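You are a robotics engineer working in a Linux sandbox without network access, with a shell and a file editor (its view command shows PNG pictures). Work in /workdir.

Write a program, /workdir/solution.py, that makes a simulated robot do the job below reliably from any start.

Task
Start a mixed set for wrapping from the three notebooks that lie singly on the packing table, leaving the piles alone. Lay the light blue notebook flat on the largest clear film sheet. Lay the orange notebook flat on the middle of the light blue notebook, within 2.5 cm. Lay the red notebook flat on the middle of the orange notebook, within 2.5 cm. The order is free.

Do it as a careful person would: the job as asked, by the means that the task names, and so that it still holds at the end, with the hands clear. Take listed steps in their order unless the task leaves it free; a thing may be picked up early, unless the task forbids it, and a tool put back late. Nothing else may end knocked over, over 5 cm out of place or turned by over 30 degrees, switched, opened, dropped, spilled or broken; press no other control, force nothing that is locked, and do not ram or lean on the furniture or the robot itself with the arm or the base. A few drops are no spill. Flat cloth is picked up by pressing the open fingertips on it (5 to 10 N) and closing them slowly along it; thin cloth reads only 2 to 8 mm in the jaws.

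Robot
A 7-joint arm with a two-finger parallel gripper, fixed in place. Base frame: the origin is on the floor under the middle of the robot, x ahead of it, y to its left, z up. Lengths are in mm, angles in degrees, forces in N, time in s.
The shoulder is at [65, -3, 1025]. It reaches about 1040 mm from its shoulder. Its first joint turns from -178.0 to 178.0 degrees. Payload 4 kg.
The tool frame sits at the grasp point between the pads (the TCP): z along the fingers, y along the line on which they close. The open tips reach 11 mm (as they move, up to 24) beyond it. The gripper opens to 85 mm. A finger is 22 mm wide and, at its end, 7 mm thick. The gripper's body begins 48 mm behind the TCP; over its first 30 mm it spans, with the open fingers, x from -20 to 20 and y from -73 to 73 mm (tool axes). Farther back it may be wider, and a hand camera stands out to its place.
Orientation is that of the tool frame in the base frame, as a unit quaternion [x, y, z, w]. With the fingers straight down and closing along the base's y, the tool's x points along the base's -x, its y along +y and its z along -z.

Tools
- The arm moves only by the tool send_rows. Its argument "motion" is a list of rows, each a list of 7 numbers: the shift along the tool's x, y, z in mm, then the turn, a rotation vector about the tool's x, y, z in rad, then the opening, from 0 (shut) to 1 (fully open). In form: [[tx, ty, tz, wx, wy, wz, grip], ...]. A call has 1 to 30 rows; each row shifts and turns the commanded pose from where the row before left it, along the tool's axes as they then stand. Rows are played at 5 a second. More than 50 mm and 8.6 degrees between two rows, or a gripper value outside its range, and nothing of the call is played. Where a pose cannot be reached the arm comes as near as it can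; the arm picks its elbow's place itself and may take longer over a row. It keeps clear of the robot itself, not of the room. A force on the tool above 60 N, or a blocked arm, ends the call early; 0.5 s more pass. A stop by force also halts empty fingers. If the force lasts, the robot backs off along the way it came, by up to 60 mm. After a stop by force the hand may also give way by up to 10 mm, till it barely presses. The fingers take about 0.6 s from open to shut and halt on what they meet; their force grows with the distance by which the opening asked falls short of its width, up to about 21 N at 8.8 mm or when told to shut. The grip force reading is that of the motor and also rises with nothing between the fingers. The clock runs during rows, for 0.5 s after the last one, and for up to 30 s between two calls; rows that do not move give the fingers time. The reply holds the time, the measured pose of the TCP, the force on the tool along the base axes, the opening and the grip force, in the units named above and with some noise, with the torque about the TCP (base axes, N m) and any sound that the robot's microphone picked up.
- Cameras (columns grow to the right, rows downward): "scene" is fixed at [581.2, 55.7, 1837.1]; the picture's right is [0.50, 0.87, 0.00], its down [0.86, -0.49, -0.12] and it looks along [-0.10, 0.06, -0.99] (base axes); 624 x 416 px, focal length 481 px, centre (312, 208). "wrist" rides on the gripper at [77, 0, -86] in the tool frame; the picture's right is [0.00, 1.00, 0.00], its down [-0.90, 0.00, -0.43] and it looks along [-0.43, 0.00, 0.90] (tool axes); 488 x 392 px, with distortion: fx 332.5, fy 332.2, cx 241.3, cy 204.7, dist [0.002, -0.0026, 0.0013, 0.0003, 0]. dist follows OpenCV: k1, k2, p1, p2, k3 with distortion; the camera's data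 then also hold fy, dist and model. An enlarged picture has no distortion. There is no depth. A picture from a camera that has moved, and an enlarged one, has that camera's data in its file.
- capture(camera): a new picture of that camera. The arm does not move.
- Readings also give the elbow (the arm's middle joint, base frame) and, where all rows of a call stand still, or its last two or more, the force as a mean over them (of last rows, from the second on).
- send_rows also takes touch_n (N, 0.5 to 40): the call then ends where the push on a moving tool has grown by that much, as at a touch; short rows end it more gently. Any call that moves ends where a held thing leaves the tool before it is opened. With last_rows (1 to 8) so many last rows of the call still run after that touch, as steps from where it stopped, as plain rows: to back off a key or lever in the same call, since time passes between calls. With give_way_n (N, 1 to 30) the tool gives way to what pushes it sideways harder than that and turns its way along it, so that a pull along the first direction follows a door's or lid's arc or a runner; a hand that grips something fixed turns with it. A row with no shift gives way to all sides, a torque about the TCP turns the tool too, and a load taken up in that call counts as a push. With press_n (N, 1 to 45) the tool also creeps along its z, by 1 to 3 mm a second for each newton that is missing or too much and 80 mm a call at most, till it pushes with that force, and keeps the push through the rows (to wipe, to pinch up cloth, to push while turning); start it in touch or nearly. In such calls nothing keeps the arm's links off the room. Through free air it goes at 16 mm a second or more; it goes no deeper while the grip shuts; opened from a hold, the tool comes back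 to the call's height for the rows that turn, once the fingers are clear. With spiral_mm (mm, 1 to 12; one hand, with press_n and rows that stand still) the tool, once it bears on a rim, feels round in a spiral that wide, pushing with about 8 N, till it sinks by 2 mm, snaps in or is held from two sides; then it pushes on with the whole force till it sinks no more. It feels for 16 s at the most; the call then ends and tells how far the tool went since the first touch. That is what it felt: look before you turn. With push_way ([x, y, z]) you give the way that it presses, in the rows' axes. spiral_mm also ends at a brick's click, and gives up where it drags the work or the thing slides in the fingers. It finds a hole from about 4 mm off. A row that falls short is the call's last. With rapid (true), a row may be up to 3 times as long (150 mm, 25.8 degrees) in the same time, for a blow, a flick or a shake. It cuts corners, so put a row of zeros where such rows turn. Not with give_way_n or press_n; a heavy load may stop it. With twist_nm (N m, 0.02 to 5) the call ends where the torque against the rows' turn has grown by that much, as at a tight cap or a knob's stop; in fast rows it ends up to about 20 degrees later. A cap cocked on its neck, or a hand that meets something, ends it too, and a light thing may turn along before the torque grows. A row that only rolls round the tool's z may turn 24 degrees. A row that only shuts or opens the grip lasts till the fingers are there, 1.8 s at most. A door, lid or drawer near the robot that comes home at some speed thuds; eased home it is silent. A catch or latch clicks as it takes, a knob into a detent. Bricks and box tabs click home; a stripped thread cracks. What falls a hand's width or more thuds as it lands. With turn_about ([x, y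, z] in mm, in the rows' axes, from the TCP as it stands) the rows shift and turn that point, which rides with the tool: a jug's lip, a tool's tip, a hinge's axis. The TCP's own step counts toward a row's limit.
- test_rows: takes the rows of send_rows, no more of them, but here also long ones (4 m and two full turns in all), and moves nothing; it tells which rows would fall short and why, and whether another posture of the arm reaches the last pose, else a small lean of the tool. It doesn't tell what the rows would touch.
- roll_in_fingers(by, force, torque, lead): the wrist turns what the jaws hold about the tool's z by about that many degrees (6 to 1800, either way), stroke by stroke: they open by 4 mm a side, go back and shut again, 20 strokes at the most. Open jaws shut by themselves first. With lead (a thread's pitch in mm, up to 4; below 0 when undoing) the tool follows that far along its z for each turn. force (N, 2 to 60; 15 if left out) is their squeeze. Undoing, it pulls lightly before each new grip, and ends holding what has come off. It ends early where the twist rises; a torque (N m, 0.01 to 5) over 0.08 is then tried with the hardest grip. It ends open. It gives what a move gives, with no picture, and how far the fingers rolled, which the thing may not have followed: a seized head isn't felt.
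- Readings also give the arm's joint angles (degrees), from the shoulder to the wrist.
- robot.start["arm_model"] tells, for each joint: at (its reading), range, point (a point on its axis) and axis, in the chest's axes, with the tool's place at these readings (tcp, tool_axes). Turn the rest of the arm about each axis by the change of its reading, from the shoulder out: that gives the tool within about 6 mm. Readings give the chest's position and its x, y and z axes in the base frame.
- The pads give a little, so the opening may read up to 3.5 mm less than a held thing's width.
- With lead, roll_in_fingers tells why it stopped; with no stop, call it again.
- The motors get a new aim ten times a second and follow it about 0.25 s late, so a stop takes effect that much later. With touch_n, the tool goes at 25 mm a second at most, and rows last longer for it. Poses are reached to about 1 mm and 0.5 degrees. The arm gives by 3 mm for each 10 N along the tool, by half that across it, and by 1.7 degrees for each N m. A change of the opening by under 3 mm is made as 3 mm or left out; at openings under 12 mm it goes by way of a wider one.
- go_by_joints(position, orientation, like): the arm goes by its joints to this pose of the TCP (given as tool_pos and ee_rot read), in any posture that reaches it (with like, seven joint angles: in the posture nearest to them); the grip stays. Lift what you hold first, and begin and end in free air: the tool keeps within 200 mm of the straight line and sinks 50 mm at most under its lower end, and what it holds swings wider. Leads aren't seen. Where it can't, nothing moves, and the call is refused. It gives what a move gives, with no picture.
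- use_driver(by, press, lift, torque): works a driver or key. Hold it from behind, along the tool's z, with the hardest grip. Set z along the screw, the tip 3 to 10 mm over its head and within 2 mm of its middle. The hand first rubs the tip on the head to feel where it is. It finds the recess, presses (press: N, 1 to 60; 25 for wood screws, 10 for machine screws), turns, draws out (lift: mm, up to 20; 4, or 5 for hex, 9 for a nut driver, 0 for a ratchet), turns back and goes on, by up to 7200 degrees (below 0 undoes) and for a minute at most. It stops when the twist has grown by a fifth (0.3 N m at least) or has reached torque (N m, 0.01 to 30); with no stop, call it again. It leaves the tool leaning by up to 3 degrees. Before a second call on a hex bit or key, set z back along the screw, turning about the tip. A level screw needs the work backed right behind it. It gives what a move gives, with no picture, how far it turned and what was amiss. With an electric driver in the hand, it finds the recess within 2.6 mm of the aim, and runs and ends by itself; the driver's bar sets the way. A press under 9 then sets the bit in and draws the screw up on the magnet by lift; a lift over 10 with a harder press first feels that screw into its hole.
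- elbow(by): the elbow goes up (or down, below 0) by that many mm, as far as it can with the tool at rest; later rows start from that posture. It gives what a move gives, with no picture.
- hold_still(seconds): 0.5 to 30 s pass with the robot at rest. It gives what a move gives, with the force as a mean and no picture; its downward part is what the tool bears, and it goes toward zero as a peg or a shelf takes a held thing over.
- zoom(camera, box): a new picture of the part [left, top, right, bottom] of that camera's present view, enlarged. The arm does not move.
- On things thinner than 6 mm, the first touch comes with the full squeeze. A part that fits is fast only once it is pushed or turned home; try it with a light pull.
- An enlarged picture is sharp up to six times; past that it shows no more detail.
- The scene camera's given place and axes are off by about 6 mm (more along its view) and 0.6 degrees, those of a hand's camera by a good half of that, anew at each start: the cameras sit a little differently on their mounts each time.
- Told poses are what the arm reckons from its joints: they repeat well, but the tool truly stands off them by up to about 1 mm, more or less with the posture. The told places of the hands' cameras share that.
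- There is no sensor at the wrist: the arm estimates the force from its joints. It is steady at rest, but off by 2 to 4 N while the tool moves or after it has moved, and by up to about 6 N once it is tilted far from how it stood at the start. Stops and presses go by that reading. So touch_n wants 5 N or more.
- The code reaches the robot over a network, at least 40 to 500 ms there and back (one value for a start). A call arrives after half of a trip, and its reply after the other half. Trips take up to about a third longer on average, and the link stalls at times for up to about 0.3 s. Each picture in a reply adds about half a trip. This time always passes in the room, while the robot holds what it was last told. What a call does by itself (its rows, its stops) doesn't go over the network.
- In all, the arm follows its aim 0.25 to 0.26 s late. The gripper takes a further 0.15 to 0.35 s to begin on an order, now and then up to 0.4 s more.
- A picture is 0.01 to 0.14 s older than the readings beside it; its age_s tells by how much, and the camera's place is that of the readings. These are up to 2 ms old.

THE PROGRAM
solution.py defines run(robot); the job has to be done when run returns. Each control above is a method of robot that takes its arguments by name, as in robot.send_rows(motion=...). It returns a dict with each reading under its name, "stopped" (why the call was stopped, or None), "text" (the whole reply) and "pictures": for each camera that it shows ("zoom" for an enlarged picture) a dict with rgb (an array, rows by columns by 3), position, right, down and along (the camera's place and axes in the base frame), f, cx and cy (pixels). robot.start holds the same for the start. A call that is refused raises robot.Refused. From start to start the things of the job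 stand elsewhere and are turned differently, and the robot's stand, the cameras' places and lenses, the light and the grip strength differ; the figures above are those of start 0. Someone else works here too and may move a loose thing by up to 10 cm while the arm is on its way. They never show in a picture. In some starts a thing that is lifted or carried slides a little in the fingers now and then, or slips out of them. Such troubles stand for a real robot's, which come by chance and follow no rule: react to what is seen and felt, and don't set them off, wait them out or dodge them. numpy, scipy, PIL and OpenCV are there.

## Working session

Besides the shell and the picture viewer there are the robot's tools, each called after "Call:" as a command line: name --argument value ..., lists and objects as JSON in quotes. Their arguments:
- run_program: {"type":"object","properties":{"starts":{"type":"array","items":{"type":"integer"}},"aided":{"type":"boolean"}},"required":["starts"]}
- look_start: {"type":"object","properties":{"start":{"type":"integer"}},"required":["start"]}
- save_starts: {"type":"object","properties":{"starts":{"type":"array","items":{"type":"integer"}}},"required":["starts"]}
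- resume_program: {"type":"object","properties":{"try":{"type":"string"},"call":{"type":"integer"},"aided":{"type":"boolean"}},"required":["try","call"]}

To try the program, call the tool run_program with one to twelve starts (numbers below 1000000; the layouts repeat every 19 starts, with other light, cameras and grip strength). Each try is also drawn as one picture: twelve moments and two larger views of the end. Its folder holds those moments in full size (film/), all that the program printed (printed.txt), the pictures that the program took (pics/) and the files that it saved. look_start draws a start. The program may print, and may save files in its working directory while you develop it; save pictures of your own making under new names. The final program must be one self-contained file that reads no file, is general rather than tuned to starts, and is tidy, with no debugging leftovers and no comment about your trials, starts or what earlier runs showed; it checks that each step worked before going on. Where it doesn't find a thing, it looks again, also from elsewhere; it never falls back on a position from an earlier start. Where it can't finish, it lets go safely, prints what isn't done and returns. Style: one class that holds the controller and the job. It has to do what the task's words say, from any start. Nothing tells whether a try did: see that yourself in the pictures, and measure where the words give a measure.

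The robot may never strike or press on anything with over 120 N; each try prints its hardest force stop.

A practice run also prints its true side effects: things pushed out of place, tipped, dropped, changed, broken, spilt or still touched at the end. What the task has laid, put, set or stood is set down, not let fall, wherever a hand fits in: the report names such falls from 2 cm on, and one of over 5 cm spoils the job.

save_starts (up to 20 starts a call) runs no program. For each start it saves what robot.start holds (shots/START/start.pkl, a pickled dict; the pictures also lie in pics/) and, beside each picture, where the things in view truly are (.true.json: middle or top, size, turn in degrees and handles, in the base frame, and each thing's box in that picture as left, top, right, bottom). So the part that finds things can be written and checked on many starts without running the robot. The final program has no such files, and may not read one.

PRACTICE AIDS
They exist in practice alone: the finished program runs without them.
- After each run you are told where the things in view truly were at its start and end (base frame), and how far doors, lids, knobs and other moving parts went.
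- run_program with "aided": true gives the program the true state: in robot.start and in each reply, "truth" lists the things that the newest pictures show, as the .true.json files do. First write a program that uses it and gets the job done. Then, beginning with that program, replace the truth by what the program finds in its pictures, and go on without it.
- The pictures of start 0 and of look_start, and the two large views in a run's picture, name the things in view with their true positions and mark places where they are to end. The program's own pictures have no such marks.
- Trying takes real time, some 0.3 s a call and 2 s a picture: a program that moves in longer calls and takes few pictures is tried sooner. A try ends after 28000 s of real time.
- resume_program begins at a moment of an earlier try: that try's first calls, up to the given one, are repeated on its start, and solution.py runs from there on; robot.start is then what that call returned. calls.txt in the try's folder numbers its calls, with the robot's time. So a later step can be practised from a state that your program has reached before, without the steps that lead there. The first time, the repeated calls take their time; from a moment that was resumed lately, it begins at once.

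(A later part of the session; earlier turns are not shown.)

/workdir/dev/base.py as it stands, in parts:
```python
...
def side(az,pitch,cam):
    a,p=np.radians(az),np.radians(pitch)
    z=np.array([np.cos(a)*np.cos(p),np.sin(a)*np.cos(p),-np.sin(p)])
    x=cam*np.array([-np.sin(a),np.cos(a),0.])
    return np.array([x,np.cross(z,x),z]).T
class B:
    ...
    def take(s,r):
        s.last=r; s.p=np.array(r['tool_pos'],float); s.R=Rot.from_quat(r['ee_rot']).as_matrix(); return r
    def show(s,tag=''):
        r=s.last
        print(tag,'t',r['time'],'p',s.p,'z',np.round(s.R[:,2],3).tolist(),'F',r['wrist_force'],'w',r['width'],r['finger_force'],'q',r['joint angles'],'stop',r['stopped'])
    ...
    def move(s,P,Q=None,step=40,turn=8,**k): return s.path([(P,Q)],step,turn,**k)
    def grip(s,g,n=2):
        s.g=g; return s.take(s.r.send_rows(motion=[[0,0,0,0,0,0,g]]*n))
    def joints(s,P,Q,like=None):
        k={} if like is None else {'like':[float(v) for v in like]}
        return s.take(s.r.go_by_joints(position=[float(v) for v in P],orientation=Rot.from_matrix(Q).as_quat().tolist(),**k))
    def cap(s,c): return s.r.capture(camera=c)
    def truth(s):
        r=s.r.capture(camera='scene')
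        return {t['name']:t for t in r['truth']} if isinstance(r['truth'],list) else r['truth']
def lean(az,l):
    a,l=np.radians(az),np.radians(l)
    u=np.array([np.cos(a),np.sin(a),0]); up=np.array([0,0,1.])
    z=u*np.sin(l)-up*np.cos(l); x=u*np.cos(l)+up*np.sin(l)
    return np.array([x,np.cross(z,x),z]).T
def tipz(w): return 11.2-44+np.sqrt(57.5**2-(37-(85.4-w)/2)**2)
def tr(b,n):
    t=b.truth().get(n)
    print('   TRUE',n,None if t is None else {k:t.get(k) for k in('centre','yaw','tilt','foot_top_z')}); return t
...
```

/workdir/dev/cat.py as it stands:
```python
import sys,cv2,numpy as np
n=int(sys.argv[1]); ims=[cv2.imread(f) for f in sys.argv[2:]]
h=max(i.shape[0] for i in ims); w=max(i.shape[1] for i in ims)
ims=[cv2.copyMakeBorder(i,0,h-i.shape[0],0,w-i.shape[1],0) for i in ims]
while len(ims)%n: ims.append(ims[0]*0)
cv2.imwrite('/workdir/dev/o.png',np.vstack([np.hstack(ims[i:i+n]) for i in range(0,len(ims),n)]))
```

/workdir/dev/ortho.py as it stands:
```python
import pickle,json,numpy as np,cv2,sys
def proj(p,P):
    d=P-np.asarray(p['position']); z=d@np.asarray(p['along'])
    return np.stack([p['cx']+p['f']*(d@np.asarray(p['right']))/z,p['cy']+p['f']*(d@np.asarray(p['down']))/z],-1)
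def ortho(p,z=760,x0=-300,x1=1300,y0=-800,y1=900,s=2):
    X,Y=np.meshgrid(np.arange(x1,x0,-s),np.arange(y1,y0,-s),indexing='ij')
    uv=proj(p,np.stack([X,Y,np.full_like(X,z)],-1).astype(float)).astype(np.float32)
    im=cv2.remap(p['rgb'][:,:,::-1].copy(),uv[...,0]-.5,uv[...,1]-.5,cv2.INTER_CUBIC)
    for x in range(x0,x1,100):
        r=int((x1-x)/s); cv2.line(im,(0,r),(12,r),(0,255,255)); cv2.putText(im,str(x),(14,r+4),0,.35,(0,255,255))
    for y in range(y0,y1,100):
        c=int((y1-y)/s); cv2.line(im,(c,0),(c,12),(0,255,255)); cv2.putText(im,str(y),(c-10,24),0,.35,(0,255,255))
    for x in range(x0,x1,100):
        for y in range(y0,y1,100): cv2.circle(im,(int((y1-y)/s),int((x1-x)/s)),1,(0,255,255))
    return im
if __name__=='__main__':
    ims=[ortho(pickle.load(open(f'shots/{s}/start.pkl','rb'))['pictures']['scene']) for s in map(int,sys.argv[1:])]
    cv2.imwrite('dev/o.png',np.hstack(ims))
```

```bash
cd /workdir; cat >> dev/base.py <<'E'
def lay2(b,c,az,zs,N,d=64,th0=20,th1=30,w1=36,s1=20,log=True):
    up=np.array([0,0,1.]); u=np.array([np.cos(np.radians(az)),np.sin(np.radians(az)),0])
    F=np.array([c[0],c[1],zs])+73*u
    Q=side(az,th0,1); n=-Q[:,1] if Q[2,1]<0 else Q[:,1]
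    P=F-(d+73)*Q[:,2]+3.5*n
    b.move(P+[0,0,25],Q); b.show('above')
    b.move(P,Q,step=8); b.show('down')
    if log: tr(b,N)
    s0=tipz(7)-(d-73)
    poses=[];ws=[]
    for k in np.linspace(0,1,9)[1:]:
        th=th0+(th1-th0)*k; w=7+(w1-7)*min(1,k*1.5); s=s0+(s1-s0)*k
        h1=2.5+7.5*np.cos(np.radians(th1))+s1*np.sin(np.radians(th1))
        h=146*np.sin(np.radians(th0))*(1-k)+h1*k
        Np=F-u*np.sqrt(146**2-h*h)+up*h
        Q=side(az,th,1); n=-Q[:,1] if Q[2,1]<0 else Q[:,1]
        poses.append((Np-(tipz(w)-s)*Q[:,2]+w/2*n,Q)); ws.append(w)
    for part in ([slice(i,i+2) for i in range(0,8,2)] if log else [slice(0,8)]):
        rows=b.rows(poses[part])
        for r,w in zip(rows,ws[part]): r[6]=w/85
        b.g=rows[-1][6]
        b.take(b.r.send_rows(motion=rows)); b.show('lower')
        if log: tr(b,N)
    if log: b.cap('wrist')
    for i in range(3):
        b.move(b.p-u*9,step=4); b.show('out')
        if log: tr(b,N)
    b.move(b.p-u*10+up*80); b.show('up'); tr(b,N)
E
cat > dev/e3.py <<'E'
def run(robot):
    b=B(robot); N='orange notebook'; b.g=0
    b.move([580,-120,900],side(-60,25,1))
    lay2(b,[625,-208],-60,760.5,N)
    b.move([520,330,900],side(-60,30,1))
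    for w,th in ((36,30),(36,25),(36,20),(7,30),(7,25),(7,18),(60,22)):
        b.grip(w/85); Q=side(-60,th,1); t=np.radians(th)
        z=760.4+tipz(w)*np.sin(t)+(w/2+7.5)*np.cos(t)
        b.move([520,330,z+30],Q); b.move([520,330,z-10],step=3,touch_n=5); print('clear',w,th,round(b.p[2]-z,1),b.last['wrist_force'],b.last['width'],b.last['stopped'] is not None)
        b.move([520,330,z+40])
E
cat dev/base.py dev/e3.py > solution.py
```

```text
(no output)
```

Call:
resume_program --try "003_start0" --call 27 --aided true

```text
start 0: the program ran to its end; ended at 133 s after 50 calls; force stops 0; side effects: none; picture: runs/005_start0/film.png
truly, at the start (base frame, mm): light blue notebook middle [562.0, 105.0, 763.0], turned 171.0 degrees; wrapping film middle [625.0, -208.0, 760.0], its own corners [[422.0, -28.0, 760.0], [487.0, -442.0, 760.0], [828.0, -388.0, 760.0], [763.0, 26.0, 760.0]], 100% lying open; orange notebook middle [662.0, 342.0, 764.0], turned -90.0 degrees; red notebook middle [645.0, 590.0, 764.0], turned -90.0 degrees
truly, at the end (base frame, mm): light blue notebook middle [562.0, 105.0, 763.0], turned 171.0 degrees; wrapping film middle [625.0, -208.0, 760.0], its own corners [[422.0, -27.0, 760.0], [487.0, -442.0, 760.0], [828.0, -388.0, 760.0], [762.0, 27.0, 760.0]], 100% lying open; orange notebook middle [625.0, -207.0, 764.0], turned -150.0 degrees; red notebook middle [645.0, 590.0, 764.0], turned -90.0 degrees; cover of the light blue notebook middle [558.0, 106.0, 767.0], turned to -0.0 degrees (shut 0.0, open 170.0)
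truly, parts that move: cover of the light blue notebook turns from 0 (shut) to 170 (open) degrees: -0 at the start, -0 to -0 on the way, -0 at the end; tape roll turns from 0 (shut) to 360 (open) degrees: -0 at the start, -0 to -0 on the way, -0 at the end
ook {'centre': [628.0, -212.0, 789.0], 'yaw': -149.0, 'tilt': 20, 'foot_top_z': [760.0, 817.0]}
lower t 60.4 p [ 596.6 -157.6  808.8] z [0.463, -0.802, -0.376] F [0.3, 2.0, -1.8] w 17.6 0.1 q [21.3, 60.1, 11.8, 113.3, 101.6, 56.4, -84.8] stop None
   TRUE orange notebook {'centre': [626.0, -208.0, 785.0], 'yaw': -150.0, 'tilt': 17, 'foot_top_z': [760.0, 811.0]}
lower t 63.1 p [ 594.5 -155.5  806.7] z [0.449, -0.784, -0.428] F [1.3, 3.1, -1.4] w 28.5 0.2 q [20.1, 58.0, 10.9, 113.5, 100.8, 53.6, -82.1] stop None
   TRUE orange notebook {'centre': [625.0, -207.0, 781.0], 'yaw': -149.0, 'tilt': 14, 'foot_top_z': [760.0, 803.0]}
lower t 65.7 p [ 593.7 -154.3  803.2] z [0.441, -0.77, -0.46] F [1.1, 2.6, -1.7] w 36.7 0.2 q [19.2, 57.0, 10.3, 113.6, 100.7, 51.9, -81.1] stop None
   TRUE orange notebook {'centre': [625.0, -206.0, 778.0], 'yaw': -150.0, 'tilt': 11, 'foot_top_z': [760.0, 796.0]}
lower t 67.8 p [ 591.8 -151.   796.9] z [0.439, -0.746, -0.5] F [0.8, 2.3, -1.8] w 36.7 0.1 q [18.1, 56.0, 9.6, 114.1, 101.5, 49.7, -80.6] stop None
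   TRUE orange notebook {'centre': [625.0, -206.0, 774.0], 'yaw': -150.0, 'tilt': 8, 'foot_top_z': [760.0, 788.0]}
out t 70.9 p [ 587.7 -143.6  796.8] z [0.438, -0.747, -0.5] F [0.6, 2.5, -2.7] w 36.7 0.5 q [19.0, 56.0, 9.2, 114.6, 100.5, 50.3, -80.8] stop None
   TRUE orange notebook {'centre': [625.0, -207.0, 771.0], 'yaw': -150.0, 'tilt': 6, 'foot_top_z': [760.0, 782.0]}
out t 73.2 p [ 582.7 -135.5  796.9] z [0.439, -0.746, -0.5] F [0.8, 2.5, -2.2] w 36.3 0.1 q [20.0, 55.9, 8.7, 115.1, 99.6, 51.0, -81.1] stop None
   TRUE orange notebook {'centre': [625.0, -207.0, 764.0], 'yaw': -150.0, 'tilt': 0, 'foot_top_z': [760.0, 767.0]}
out t 75.5 p [ 578.9 -127.7  797. ] z [0.438, -0.747, -0.5] F [0.2, 2.1, -1.6] w 36.3 0.0 q [20.8, 55.7, 8.2, 115.5, 98.6, 51.5, -81.1] stop None
   TRUE orange notebook {'centre': [625.0, -207.0, 764.0], 'yaw': -150.0, 'tilt': 0, 'foot_top_z': [760.0, 767.0]}
up t 77.8 p [ 573.7 -118.6  877.1] z [0.439, -0.746, -0.5] F [1.8, 2.5, -0.3] w 36.3 0.0 q [21.8, 43.6, 7.6, 117.3, 90.8, 52.0, -67.9] stop None
   TRUE orange notebook {'centre': [625.0, -207.0, 764.0], 'yaw': -150.0, 'tilt': 0, 'foot_top_z': [760.0, 767.0]}
clear 36 30 0.4 [2.5, 2.2, -0.2] 35.9 True
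clear 36 25 1.3 [-0.6, 2.3, 0.4] 36.3 True
clear 36 20 6.0 [0.4, 2.9, 0.2] 36.3 True
clear 7 30 1.0 [-0.8, 2.3, 0.5] 7.0 True
clear 7 25 9.6 [0.5, 2.8, -0.3] 7.0 True
clear 7 18 20.9 [1.0, 3.1, 0.9] 7.0 True
clear 60 22 3.7 [0.3, 3.4, -0.3] 60.5 True
```

```bash
cd /workdir; cut -c1-130 runs/005_start0/printed.txt | head -24
```

```text
above t 55.9 p [ 598.  -161.5  835.8] z [0.467, -0.814, -0.346] F [0.1, 2.7, -1.3] w 7.0 20.5 q [21.9, 57.7, 12.8, 114.0, 101.0, 5
down t 57.8 p [ 597.5 -161.   810.3] z [0.474, -0.812, -0.341] F [-0.3, 2.9, -1.4] w 7.0 21.0 q [21.9, 61.5, 12.5, 113.2, 102.3, 5
   TRUE orange notebook {'centre': [628.0, -212.0, 789.0], 'yaw': -149.0, 'tilt': 20, 'foot_top_z': [760.0, 817.0]}
lower t 60.4 p [ 596.6 -157.6  808.8] z [0.463, -0.802, -0.376] F [0.3, 2.0, -1.8] w 17.6 0.1 q [21.3, 60.1, 11.8, 113.3, 101.6, 5
   TRUE orange notebook {'centre': [626.0, -208.0, 785.0], 'yaw': -150.0, 'tilt': 17, 'foot_top_z': [760.0, 811.0]}
lower t 63.1 p [ 594.5 -155.5  806.7] z [0.449, -0.784, -0.428] F [1.3, 3.1, -1.4] w 28.5 0.2 q [20.1, 58.0, 10.9, 113.5, 100.8, 5
   TRUE orange notebook {'centre': [625.0, -207.0, 781.0], 'yaw': -149.0, 'tilt': 14, 'foot_top_z': [760.0, 803.0]}
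lower t 65.7 p [ 593.7 -154.3  803.2] z [0.441, -0.77, -0.46] F [1.1, 2.6, -1.7] w 36.7 0.2 q [19.2, 57.0, 10.3, 113.6, 100.7, 51.
   TRUE orange notebook {'centre': [625.0, -206.0, 778.0], 'yaw': -150.0, 'tilt': 11, 'foot_top_z': [760.0, 796.0]}
lower t 67.8 p [ 591.8 -151.   796.9] z [0.439, -0.746, -0.5] F [0.8, 2.3, -1.8] w 36.7 0.1 q [18.1, 56.0, 9.6, 114.1, 101.5, 49.7
   TRUE orange notebook {'centre': [625.0, -206.0, 774.0], 'yaw': -150.0, 'tilt': 8, 'foot_top_z': [760.0, 788.0]}
out t 70.9 p [ 587.7 -143.6  796.8] z [0.438, -0.747, -0.5] F [0.6, 2.5, -2.7] w 36.7 0.5 q [19.0, 56.0, 9.2, 114.6, 100.5, 50.3, 
   TRUE orange notebook {'centre': [625.0, -207.0, 771.0], 'yaw': -150.0, 'tilt': 6, 'foot_top_z': [760.0, 782.0]}
out t 73.2 p [ 582.7 -135.5  796.9] z [0.439, -0.746, -0.5] F [0.8, 2.5, -2.2] w 36.3 0.1 q [20.0, 55.9, 8.7, 115.1, 99.6, 51.0, -
   TRUE orange notebook {'centre': [625.0, -207.0, 764.0], 'yaw': -150.0, 'tilt': 0, 'foot_top_z': [760.0, 767.0]}
out t 75.5 p [ 578.9 -127.7  797. ] z [0.438, -0.747, -0.5] F [0.2, 2.1, -1.6] w 36.3 0.0 q [20.8, 55.7, 8.2, 115.5, 98.6, 51.5, -
   TRUE orange notebook {'centre': [625.0, -207.0, 764.0], 'yaw': -150.0, 'tilt': 0, 'foot_top_z': [760.0, 767.0]}
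up t 77.8 p [ 573.7 -118.6  877.1] z [0.439, -0.746, -0.5] F [1.8, 2.5, -0.3] w 36.3 0.0 q [21.8, 43.6, 7.6, 117.3, 90.8, 52.0, -6
   TRUE orange notebook {'centre': [625.0, -207.0, 764.0], 'yaw': -150.0, 'tilt': 0, 'foot_top_z': [760.0, 767.0]}
clear 36 30 0.4 [2.5, 2.2, -0.2] 35.9 True
clear 36 25 1.3 [-0.6, 2.3, 0.4] 36.3 True
clear 36 20 6.0 [0.4, 2.9, 0.2] 36.3 True
clear 7 30 1.0 [-0.8, 2.3, 0.5] 7.0 True
clear 7 25 9.6 [0.5, 2.8, -0.3] 7.0 True
```

```bash
cd /workdir
grep -n "" runs/005_start0/calls.txt | sed -n '44,52p'
cat >> dev/base.py <<'E'
def film(b):
    t=b.truth().get('wrapping film'); print('   FILM',t and (t['centre'],t['own_corners'],t['lies_open']))
def pdrag(b,a,c,ztop,az=0,l=0,f=10,w=44):
    Q=lean(az,l); off=Q@np.array([-11 if l>0 else 0,0,tipz(w)])
    A=np.array([*a,ztop])-off; Cc=np.array([*c,ztop])-off
    b.g=w/85; b.move(A+[0,0,50],Q); b.move(A+[0,0,8]); b.move(A-[0,0,6],step=3,touch_n=5); b.show('touch')
    b.take(b.r.send_rows(motion=[[0,0,0,0,0,0,b.g]]*3,press_n=f))
    b.move([Cc[0],Cc[1],b.p[2]],step=12,press_n=f); b.show('dragged')
    b.move(b.p+[0,0,120]); b.move([400,450,1000],lean(40,0))
E
cat > dev/e4.py <<'E'
def run(robot):
    b=B(robot); N='orange notebook'
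    b.joints([625,-207,900],lean(-60,0),like=[20,50,0,70,0,60,-50]); b.show()
    pdrag(b,[625,-207],[625,-167],767.5,az=-60); tr(b,N); film(b)
    t=b.truth()[N]; c=np.array(t['centre']); u=np.array([np.cos(np.radians(-60)),np.sin(np.radians(-60)),0])
    Q=lean(-60,0); b.g=50/85; P=c+u*(73+11+12); P[2]=760.4+2.5+tipz(50)
    b.move(P+[0,0,80],Q); b.move(P,step=15); b.show('behind')
    b.move(P-u*112,step=10); b.show('pushed'); b.move(b.p+u*5); b.move(b.p+[0,0,120]); b.move([400,450,1000],lean(40,0)); tr(b,N); film(b)
E
cat dev/base.py dev/e4.py > solution.py
```

```text
44:44 73.7 s capture
45:45 75.5 s send_rows
46:46 76.0 s capture
47:47 77.8 s send_rows
48:48 78.3 s capture
49:49 81.9 s send_rows
50:50 83.3 s send_rows
51:51 84.7 s send_rows
52:52 88.4 s send_rows
```

Call:
resume_program --try "005_start0" --call 48 --aided true

```text
start 0: the program ran to its end; ended at 125 s after 19 calls; force stops 0; side effects: none; picture: runs/006_start0/film.png
truly, at the start (base frame, mm): light blue notebook middle [562.0, 105.0, 763.0], turned 171.0 degrees; wrapping film middle [625.0, -208.0, 760.0], its own corners [[422.0, -28.0, 760.0], [487.0, -442.0, 760.0], [828.0, -388.0, 760.0], [763.0, 26.0, 760.0]], 100% lying open; orange notebook middle [662.0, 342.0, 764.0], turned -90.0 degrees; red notebook middle [645.0, 590.0, 764.0], turned -90.0 degrees
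truly, at the end (base frame, mm): light blue notebook middle [562.0, 105.0, 763.0], turned 171.0 degrees; wrapping film middle [624.0, -206.0, 760.0], its own corners [[421.0, -26.0, 760.0], [487.0, -441.0, 760.0], [828.0, -387.0, 760.0], [762.0, 28.0, 760.0]], 100% lying open; orange notebook middle [574.0, -82.0, 764.0], turned -150.0 degrees; red notebook middle [645.0, 590.0, 764.0], turned -90.0 degrees; cover of the light blue notebook middle [558.0, 106.0, 767.0], turned to -0.0 degrees (shut 0.0, open 170.0)
truly, parts that move: cover of the light blue notebook turns from 0 (shut) to 170 (open) degrees: -0 at the start, -0 to -0 on the way, -0 at the end; tape roll turns from 0 (shut) to 360 (open) degrees: -0 at the start, -0 to -0 on the way, -0 at the end
 t 85.3 p [ 624.6 -206.7  900.2] z [0.001, 0.002, -1.0] F [0.4, -0.6, -0.1] w 36.3 0.1 q [-8.0, 47.8, 26.7, 63.9, -20.5, 72.7, -26.8] stop None
touch t 90.5 p [ 625.6 -207.1  789.6] z [0.001, 0.002, -1.0] F [0.8, 1.1, 0.4] w 44.5 0.1 q [-8.5, 55.2, 24.2, 70.4, -23.2, 59.0, -25.0] stop stopped in row 5: the force on the tool changed by as much as was asked; the commanded pose now lies on the row's line, as far along as the tool got
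dragged t 93.8 p [ 625.1 -169.3  789.3] z [0.007, -0.004, -1.0] F [0.8, -1.5, 11.4] w 45.6 1.8 q [-4.5, 53.7, 24.2, 74.1, -23.2, 56.6, -27.9] stop None
   TRUE orange notebook {'centre': [624.0, -169.0, 764.0], 'yaw': -150.0, 'tilt': 0, 'foot_top_z': [760.0, 767.0]}
   FILM ([625.0, -208.0, 760.0], [[422.0, -27.0, 760.0], [487.0, -442.0, 760.0], [828.0, -388.0, 760.0], [762.0, 27.0, 760.0]], 1.0)
behind t 111.3 p [ 671.1 -252.5  783.4] z [0.005, 0.004, -1.0] F [0.0, 0.4, -0.6] w 50.3 0.0 q [-13.7, 63.4, 24.2, 52.2, -23.7, 68.2, -25.5] stop None
pushed t 115.5 p [ 616.3 -156.   783.6] z [0.006, 0.003, -1.0] F [0.9, 1.8, -0.8] w 50.3 0.1 q [-3.5, 52.8, 23.6, 77.3, -23.5, 54.5, -27.3] stop None
   TRUE orange notebook {'centre': [574.0, -82.0, 764.0], 'yaw': -150.0, 'tilt': 0, 'foot_top_z': [760.0, 767.0]}
   FILM ([624.0, -206.0, 760.0], [[421.0, -26.0, 760.0], [487.0, -441.0, 760.0], [828.0, -387.0, 760.0], [762.0, 28.0, 760.0]], 1.0)
```

```bash
cd /workdir; cat > dev/e5.py <<'E'
def run(robot):
    b=B(robot); N='light blue notebook'
    T={t['name']:t for t in robot.start['truth']}; c=T[N]['centre']; f=T['wrapping film']['centre']
    b.joints([c[0],c[1],900],lean(0,15),like=[20,50,0,70,0,60,-70]); b.show()
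    pdrag(b,c[:2],[c[0]-40,c[1]+90],767.5,az=0,l=15); tr(b,N); film(b)
    c=b.truth()[N]['centre']
    b.move([c[0],c[1],900],lean(0,15))
    pdrag(b,c[:2],f[:2],767.5,az=0,l=15); tr(b,N); film(b)
E
cat dev/base.py dev/e5.py > solution.py
```

```text
(no output)
```

Call:
run_program --starts '[16,2]' --aided true

```text
start 16: the program ran to its end; ended at 48 s after 21 calls; force stops 0; side effects: wrap film was pushed out of place; picture: runs/007_start16/film.png
truly, at the start (base frame, mm): light blue notebook middle [723.0, 37.0, 763.0], turned 41.0 degrees; wrapping film middle [725.0, -208.0, 760.0], its own corners [[522.0, -28.0, 760.0], [587.0, -443.0, 760.0], [928.0, -389.0, 760.0], [863.0, 26.0, 760.0]], 100% lying open; orange notebook middle [802.0, 329.0, 764.0], turned -90.0 degrees; red notebook middle [769.0, 497.0, 764.0], turned -90.0 degrees
truly, at the end (base frame, mm): light blue notebook middle [727.0, -186.0, 763.0], turned 42.0 degrees; wrapping film middle [707.0, -277.0, 762.0], its own corners [[506.0, -97.0, 760.0], [571.0, -511.0, 760.0], [911.0, -456.0, 760.0], [838.0, -42.0, 760.0]], 100% lying open; orange notebook middle [802.0, 329.0, 764.0], turned -90.0 degrees; red notebook middle [769.0, 497.0, 764.0], turned -90.0 degrees
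truly, parts that move: cover of the light blue notebook turns from 0 (shut) to 170 (open) degrees: -0 at the start, -0 to -0 on the way, -0 at the end; tape roll turns from 0 (shut) to 360 (open) degrees: -0 at the start, -0 to -0 on the way, -0 at the end
 t 9.0 p [722.4  36.8 899.3] z [0.258, -0.002, -0.966] F [-0.2, -1.6, 0.9] w 85.1 0.1 q [-14.4, 50.5, -38.9, 67.9, 37.9, 57.9, -26.5] stop None
touch t 13.6 p [728.9  37.1 791.6] z [0.26, 0.004, -0.966] F [0.2, -1.3, 2.2] w 44.5 0.3 q [-12.4, 58.0, -32.9, 72.4, 41.3, 45.3, -30.3] stop stopped in row 5: the force on the tool changed by as much as was asked; the commanded pose now lies on the row's line, as far along as the tool got
dragged t 17.9 p [692.4 126.  790.8] z [0.271, 0.0, -0.962] F [1.3, -4.2, 12.3] w 45.1 1.6 q [-2.3, 54.3, -28.5, 79.4, 41.9, 41.1, -42.3] stop None
   TRUE light blue notebook {'centre': [684.0, 122.0, 763.0], 'yaw': 42.0, 'tilt': 0, 'foot_top_z': [760.0, 767.0]}
   FILM ([709.0, -180.0, 760.0], [[503.0, -3.0, 760.0], [576.0, -417.0, 760.0], [916.0, -357.0, 760.0], [842.0, 57.0, 760.0]], 1.0)
touch t 32.1 p [688.6 122.  791.5] z [0.258, 0.006, -0.966] F [-0.1, -2.3, 2.5] w 44.0 0.5 q [-2.9, 54.0, -28.6, 79.6, 40.5, 41.5, -40.8] stop stopped in row 5: the force on the tool changed by as much as was asked; the commanded pose now lies on the row's line, as far along as the tool got
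dragged t 40.1 p [ 732.5 -205.8  791. ] z [0.264, 0.006, -0.965] F [0.3, 0.0, 7.9] w 45.1 1.9 q [-34.1, 62.9, -35.3, 61.9, 34.2, 49.4, 0.2] stop None
   TRUE light blue notebook {'centre': [727.0, -186.0, 763.0], 'yaw': 42.0, 'tilt': 0, 'foot_top_z': [760.0, 767.0]}
   FILM ([707.0, -277.0, 762.0], [[506.0, -97.0, 760.0], [571.0, -511.0, 760.0], [911.0, -456.0, 760.0], [838.0, -42.0, 760.0]], 1.0)

start 2: the program ran to its end; ended at 42 s after 21 calls; force stops 0; side effects: wrap film was pushed out of place; picture: runs/007_start2/film.png
truly, at the start (base frame, mm): light blue notebook middle [677.0, 90.0, 763.0], turned -142.0 degrees; wrapping film middle [675.0, -158.0, 760.0], its own corners [[472.0, 22.0, 760.0], [537.0, -392.0, 760.0], [878.0, -338.0, 760.0], [813.0, 76.0, 760.0]], 100% lying open; orange notebook middle [625.0, 308.0, 764.0], turned -90.0 degrees; red notebook middle [522.0, 559.0, 764.0], turned -90.0 degrees
truly, at the end (base frame, mm): light blue notebook middle [677.0, -155.0, 763.0], turned -142.0 degrees; wrapping film middle [681.0, -279.0, 769.0], its own corners [[497.0, -139.0, 760.0], [543.0, -463.0, 760.0], [881.0, -399.0, 760.0], [839.0, -136.0, 760.0]], 73% lying open; orange notebook middle [625.0, 309.0, 764.0], turned -90.0 degrees; red notebook middle [522.0, 559.0, 764.0], turned -90.0 degrees
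truly, parts that move: cover of the light blue notebook turns from 0 (shut) to 170 (open) degrees: -0 at the start, -0 to -0 on the way, -0 at the end
 t 8.0 p [676.6  89.8 899.8] z [0.258, 0.0, -0.966] F [0.1, -0.9, -0.5] w 85.3 0.0 q [-9.6, 44.8, -35.5, 77.9, 35.6, 52.9, -33.5] stop None
touch t 12.4 p [681.9  90.2 791.2] z [0.26, -0.001, -0.966] F [0.7, -1.9, 0.1] w 44.5 0.5 q [-6.5, 52.9, -29.1, 82.7, 41.6, 39.7, -40.1] stop stopped in row 5: the force on the tool changed by as much as was asked; the commanded pose now lies on the row's line, as far along as the tool got
dragged t 16.2 p [645.8 178.5 790.3] z [0.273, -0.002, -0.962] F [0.8, -5.9, 13.2] w 44.7 2.0 q [5.6, 50.4, -24.4, 86.8, 42.1, 37.2, -51.6] stop None
   TRUE light blue notebook {'centre': [639.0, 176.0, 763.0], 'yaw': -142.0, 'tilt': 0, 'foot_top_z': [760.0, 767.0]}
   FILM ([665.0, -124.0, 760.0], [[452.0, 45.0, 760.0], [542.0, -366.0, 760.0], [879.0, -292.0, 760.0], [788.0, 119.0, 760.0]], 1.0)
touch t 27.9 p [643.3 176.6 791.1] z [0.26, -0.004, -0.966] F [-0.2, -1.4, 1.7] w 43.9 0.3 q [5.2, 50.4, -24.8, 86.6, 41.2, 38.1, -50.4] stop stopped in row 5: the force on the tool changed by as much as was asked; the commanded pose now lies on the row's line, as far along as the tool got
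dragged t 35.7 p [ 681.  -154.5  790.4] z [0.269, 0.001, -0.963] F [-1.9, 3.2, 11.2] w 44.7 2.7 q [-33.4, 55.2, -32.9, 80.0, 36.3, 39.2, -9.6] stop None
   TRUE light blue notebook {'centre': [677.0, -155.0, 763.0], 'yaw': -142.0, 'tilt': 0, 'foot_top_z': [760.0, 767.0]}
   FILM ([681.0, -279.0, 769.0], [[497.0, -139.0, 760.0], [543.0, -463.0, 760.0], [881.0, -399.0, 760.0], [839.0, -136.0, 760.0]], 0.73)
```

```bash
cd /workdir
cat > dev/e6.py <<'E'
def run(robot):
    b=B(robot); N='light blue notebook'
    T={t['name']:t for t in robot.start['truth']}; c=np.array(T[N]['centre']); a=T[N]['yaw']+90
    if np.sin(np.radians(a))<0: a+=180
    a=(a+180)%360-180
    u=np.array([np.cos(np.radians(a)),np.sin(np.radians(a)),0])
    Q=lean(a-180,0); b.grip(50/85); P=c-u*(73+11+12); P[2]=760.4+2.5+tipz(50)
    b.joints(P+[0,0,100],Q,like=[0,50,0,70,0,60,-50]); b.show()
    b.move(P,step=15); b.show('behind')
    b.move(P+u*112,step=10); b.show('pushed'); b.move(b.p-u*5); b.move(b.p+[0,0,120]); b.cap('wrist'); b.move([400,450,1000],lean(40,0)); tr(b,N); film(b)
E
cat dev/base.py dev/e6.py > solution.py
```

```text
(no output)
```

Call:
run_program --starts '[16,2,3]' --aided true

```text
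start 16: the program crashed; ended at 2 s after 2 calls; force stops 0; side effects: none; picture: runs/008_start16/film.png
truly, at the start (base frame, mm): light blue notebook middle [723.0, 37.0, 763.0], turned 41.0 degrees; wrapping film middle [725.0, -208.0, 760.0], its own corners [[522.0, -28.0, 760.0], [587.0, -443.0, 760.0], [928.0, -389.0, 760.0], [863.0, 26.0, 760.0]], 100% lying open; orange notebook middle [802.0, 329.0, 764.0], turned -90.0 degrees; red notebook middle [769.0, 497.0, 764.0], turned -90.0 degrees
truly, at the end (base frame, mm): light blue notebook middle [723.0, 37.0, 763.0], turned 41.0 degrees; wrapping film middle [725.0, -208.0, 760.0], its own corners [[522.0, -28.0, 760.0], [587.0, -443.0, 760.0], [928.0, -389.0, 760.0], [863.0, 26.0, 760.0]], 100% lying open; orange notebook middle [802.0, 329.0, 764.0], turned -90.0 degrees; red notebook middle [769.0, 497.0, 764.0], turned -90.0 degrees
Traceback (most recent call last):
  File "solution.py", line 126, in run
    b.joints(P+[0,0,100],Q,like=[0,50,0,70,0,60,-50]); b.show()
    ~~~~~~~~^^^^^^^^^^^^^^^^^^^^^^^^^^^^^^^^^^^^^^^^^
  File "solution.py", line 42, in joints
    return s.take(s.r.go_by_joints(position=[float(v) for v in P],orientation=Rot.from_matrix(Q).as_quat().tolist(),**k))
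                  ~~~~~~~~~~~~~~~~^^^^^^^^^^^^^^^^^^^^^^^^^^^^^^^^^^^^^^^^^^^^^^^^^^^^^^^^^^^^^^^^^^^^^^^^^^^^^^^^^^^^^^
Refused: it found no way there; nothing moved

start 2: the program ran to its end; ended at 22 s after 10 calls; force stops 0; side effects: none; picture: runs/008_start2/film.png
truly, at the start (base frame, mm): light blue notebook middle [677.0, 90.0, 763.0], turned -142.0 degrees; wrapping film middle [675.0, -158.0, 760.0], its own corners [[472.0, 22.0, 760.0], [537.0, -392.0, 760.0], [878.0, -338.0, 760.0], [813.0, 76.0, 760.0]], 100% lying open; orange notebook middle [625.0, 308.0, 764.0], turned -90.0 degrees; red notebook middle [522.0, 559.0, 764.0], turned -90.0 degrees
truly, at the end (base frame, mm): light blue notebook middle [614.0, 168.0, 763.0], turned -142.0 degrees; wrapping film middle [675.0, -157.0, 760.0], its own corners [[471.0, 23.0, 760.0], [538.0, -392.0, 760.0], [878.0, -337.0, 760.0], [812.0, 78.0, 760.0]], 100% lying open; orange notebook middle [625.0, 308.0, 764.0], turned -90.0 degrees; red notebook middle [522.0, 559.0, 764.0], turned -90.0 degrees; cover of the light blue notebook middle [610.0, 165.0, 767.0], turned to -0.0 degrees (shut 0.0, open 170.0)
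truly, parts that move: cover of the light blue notebook turns from 0 (shut) to 170 (open) degrees: -0 at the start, -0 to -0 on the way, -0 at the end
 t 10.2 p [735.8  13.4 884.5] z [0.001, 0.002, -1.0] F [0.6, -0.2, -1.4] w 50.4 0.1 q [7.6, 60.4, 23.0, 38.4, -20.0, 83.6, -45.6] stop None
behind t 12.2 p [736.  15. 784.] z [0.001, 0.002, -1.0] F [-0.3, -2.2, -0.4] w 50.4 0.0 q [8.3, 65.5, 21.6, 46.1, -20.8, 71.2, -44.1] stop None
pushed t 15.3 p [667.2 103.2 784.7] z [0.004, 0.003, -1.0] F [2.1, -2.4, -1.5] w 50.4 0.1 q [19.4, 56.8, 21.3, 66.7, -20.6, 59.9, -48.8] stop None
   TRUE light blue notebook {'centre': [614.0, 168.0, 763.0], 'yaw': -142.0, 'tilt': 0, 'foot_top_z': [760.0, 767.0]}
   FILM ([675.0, -157.0, 760.0], [[471.0, 23.0, 760.0], [538.0, -392.0, 760.0], [878.0, -337.0, 760.0], [812.0, 78.0, 760.0]], 1.0)

start 3: the program ran to its end; ended at 18 s after 10 calls; force stops 0; side effects: none; picture: runs/008_start3/film.png
truly, at the start (base frame, mm): light blue notebook middle [514.0, 40.0, 763.0], turned 14.0 degrees; wrapping film middle [675.0, -208.0, 760.0], its own corners [[472.0, -28.0, 760.0], [537.0, -442.0, 760.0], [878.0, -388.0, 760.0], [813.0, 26.0, 760.0]], 100% lying open; orange notebook middle [765.0, 175.0, 764.0], turned -90.0 degrees; red notebook middle [625.0, 602.0, 764.0], turned -90.0 degrees; strip of tape middle [687.0, -533.0, 854.0], turned -82.0 degrees; cover of the light blue notebook middle [518.0, 41.0, 767.0], turned to -0.0 degrees (shut 0.0, open 170.0)
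truly, at the end (base frame, mm): light blue notebook middle [490.0, 139.0, 763.0], turned 14.0 degrees; wrapping film middle [674.0, -207.0, 760.0], its own corners [[471.0, -27.0, 760.0], [537.0, -442.0, 760.0], [878.0, -388.0, 760.0], [812.0, 27.0, 760.0]], 100% lying open; orange notebook middle [765.0, 175.0, 764.0], turned -90.0 degrees; red notebook middle [625.0, 602.0, 764.0], turned -90.0 degrees; cover of the light blue notebook middle [494.0, 140.0, 767.0], turned to -0.0 degrees (shut 0.0, open 170.0)
truly, parts that move: cover of the light blue notebook turns from 0 (shut) to 170 (open) degrees: -0 at the start, -0 to -0 on the way, -0 at the end
 t 5.6 p [537.7 -52.6 883.9] z [-0.004, -0.005, -1.0] F [-0.8, -0.2, 1.3] w 50.4 0.0 q [-5.5, 32.7, 1.2, 93.4, -0.4, 54.1, -69.4] stop None
behind t 7.7 p [537.2 -53.4 784.6] z [-0.004, -0.005, -1.0] F [-0.1, 0.5, -0.5] w 50.4 0.0 q [-5.3, 42.0, 1.6, 98.6, -1.2, 39.6, -68.7] stop None
pushed t 10.8 p [510.1  56.1 785.2] z [-0.003, -0.008, -1.0] F [-1.2, 0.1, -2.4] w 50.4 0.1 q [8.1, 39.7, 1.4, 104.1, -0.9, 36.4, -82.5] stop None
   TRUE light blue notebook {'centre': [490.0, 139.0, 763.0], 'yaw': 14.0, 'tilt': 0, 'foot_top_z': [760.0, 767.0]}
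   FILM ([674.0, -207.0, 760.0], [[471.0, -27.0, 760.0], [537.0, -442.0, 760.0], [878.0, -388.0, 760.0], [812.0, 27.0, 760.0]], 1.0)
```

```bash
cd /workdir
cat > dev/e7.py <<'E'
def view(b,T,h,l,az=None,first=False):
    T=np.array([T[0],T[1],760.]); az=np.degrees(np.arctan2(T[1],T[0]-60)) if az is None else az
    Q=lean(az,l); ray=Q@np.array([-np.sin(np.radians(14)),0,np.cos(np.radians(14))])
    P=T-ray*h-Q@np.array([77,0,-86.])
    if first: b.joints(P,Q,like=[az,30,0,80,0,60,0])
    else: b.move(P,Q)
    b.show(); return b.cap('wrist')
def run(robot):
    b=B(robot); T={t['name']:t for t in robot.start['truth']}; out={'T':T,'start':robot.start['pictures']}
    f=T['wrapping film']['centre']; E=f[0]-240.7
    out['film']=view(b,f,560,25,first=True)['pictures']['wrist']
    for n in ('light blue','orange','red'):
        c=T[n+' notebook']['centre']; r=np.hypot(c[0]-60,c[1])
        out[n]=view(b,c,300,np.clip((r-600)/6,10,45))['pictures']['wrist']
    out['edge']=view(b,[E+40,480],300,0,az=0)['pictures']['wrist']
    b.move([250,480,1000],lean(40,0)); b.show()
    r=b.cap('scene'); out['scene']=r['pictures']['scene']; out['T2']={t['name']:t for t in r['truth']}
    pickle.dump(out,open('survey.pkl','wb'))
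E
cat dev/base.py dev/e7.py > solution.py
```

```text
(no output)
```

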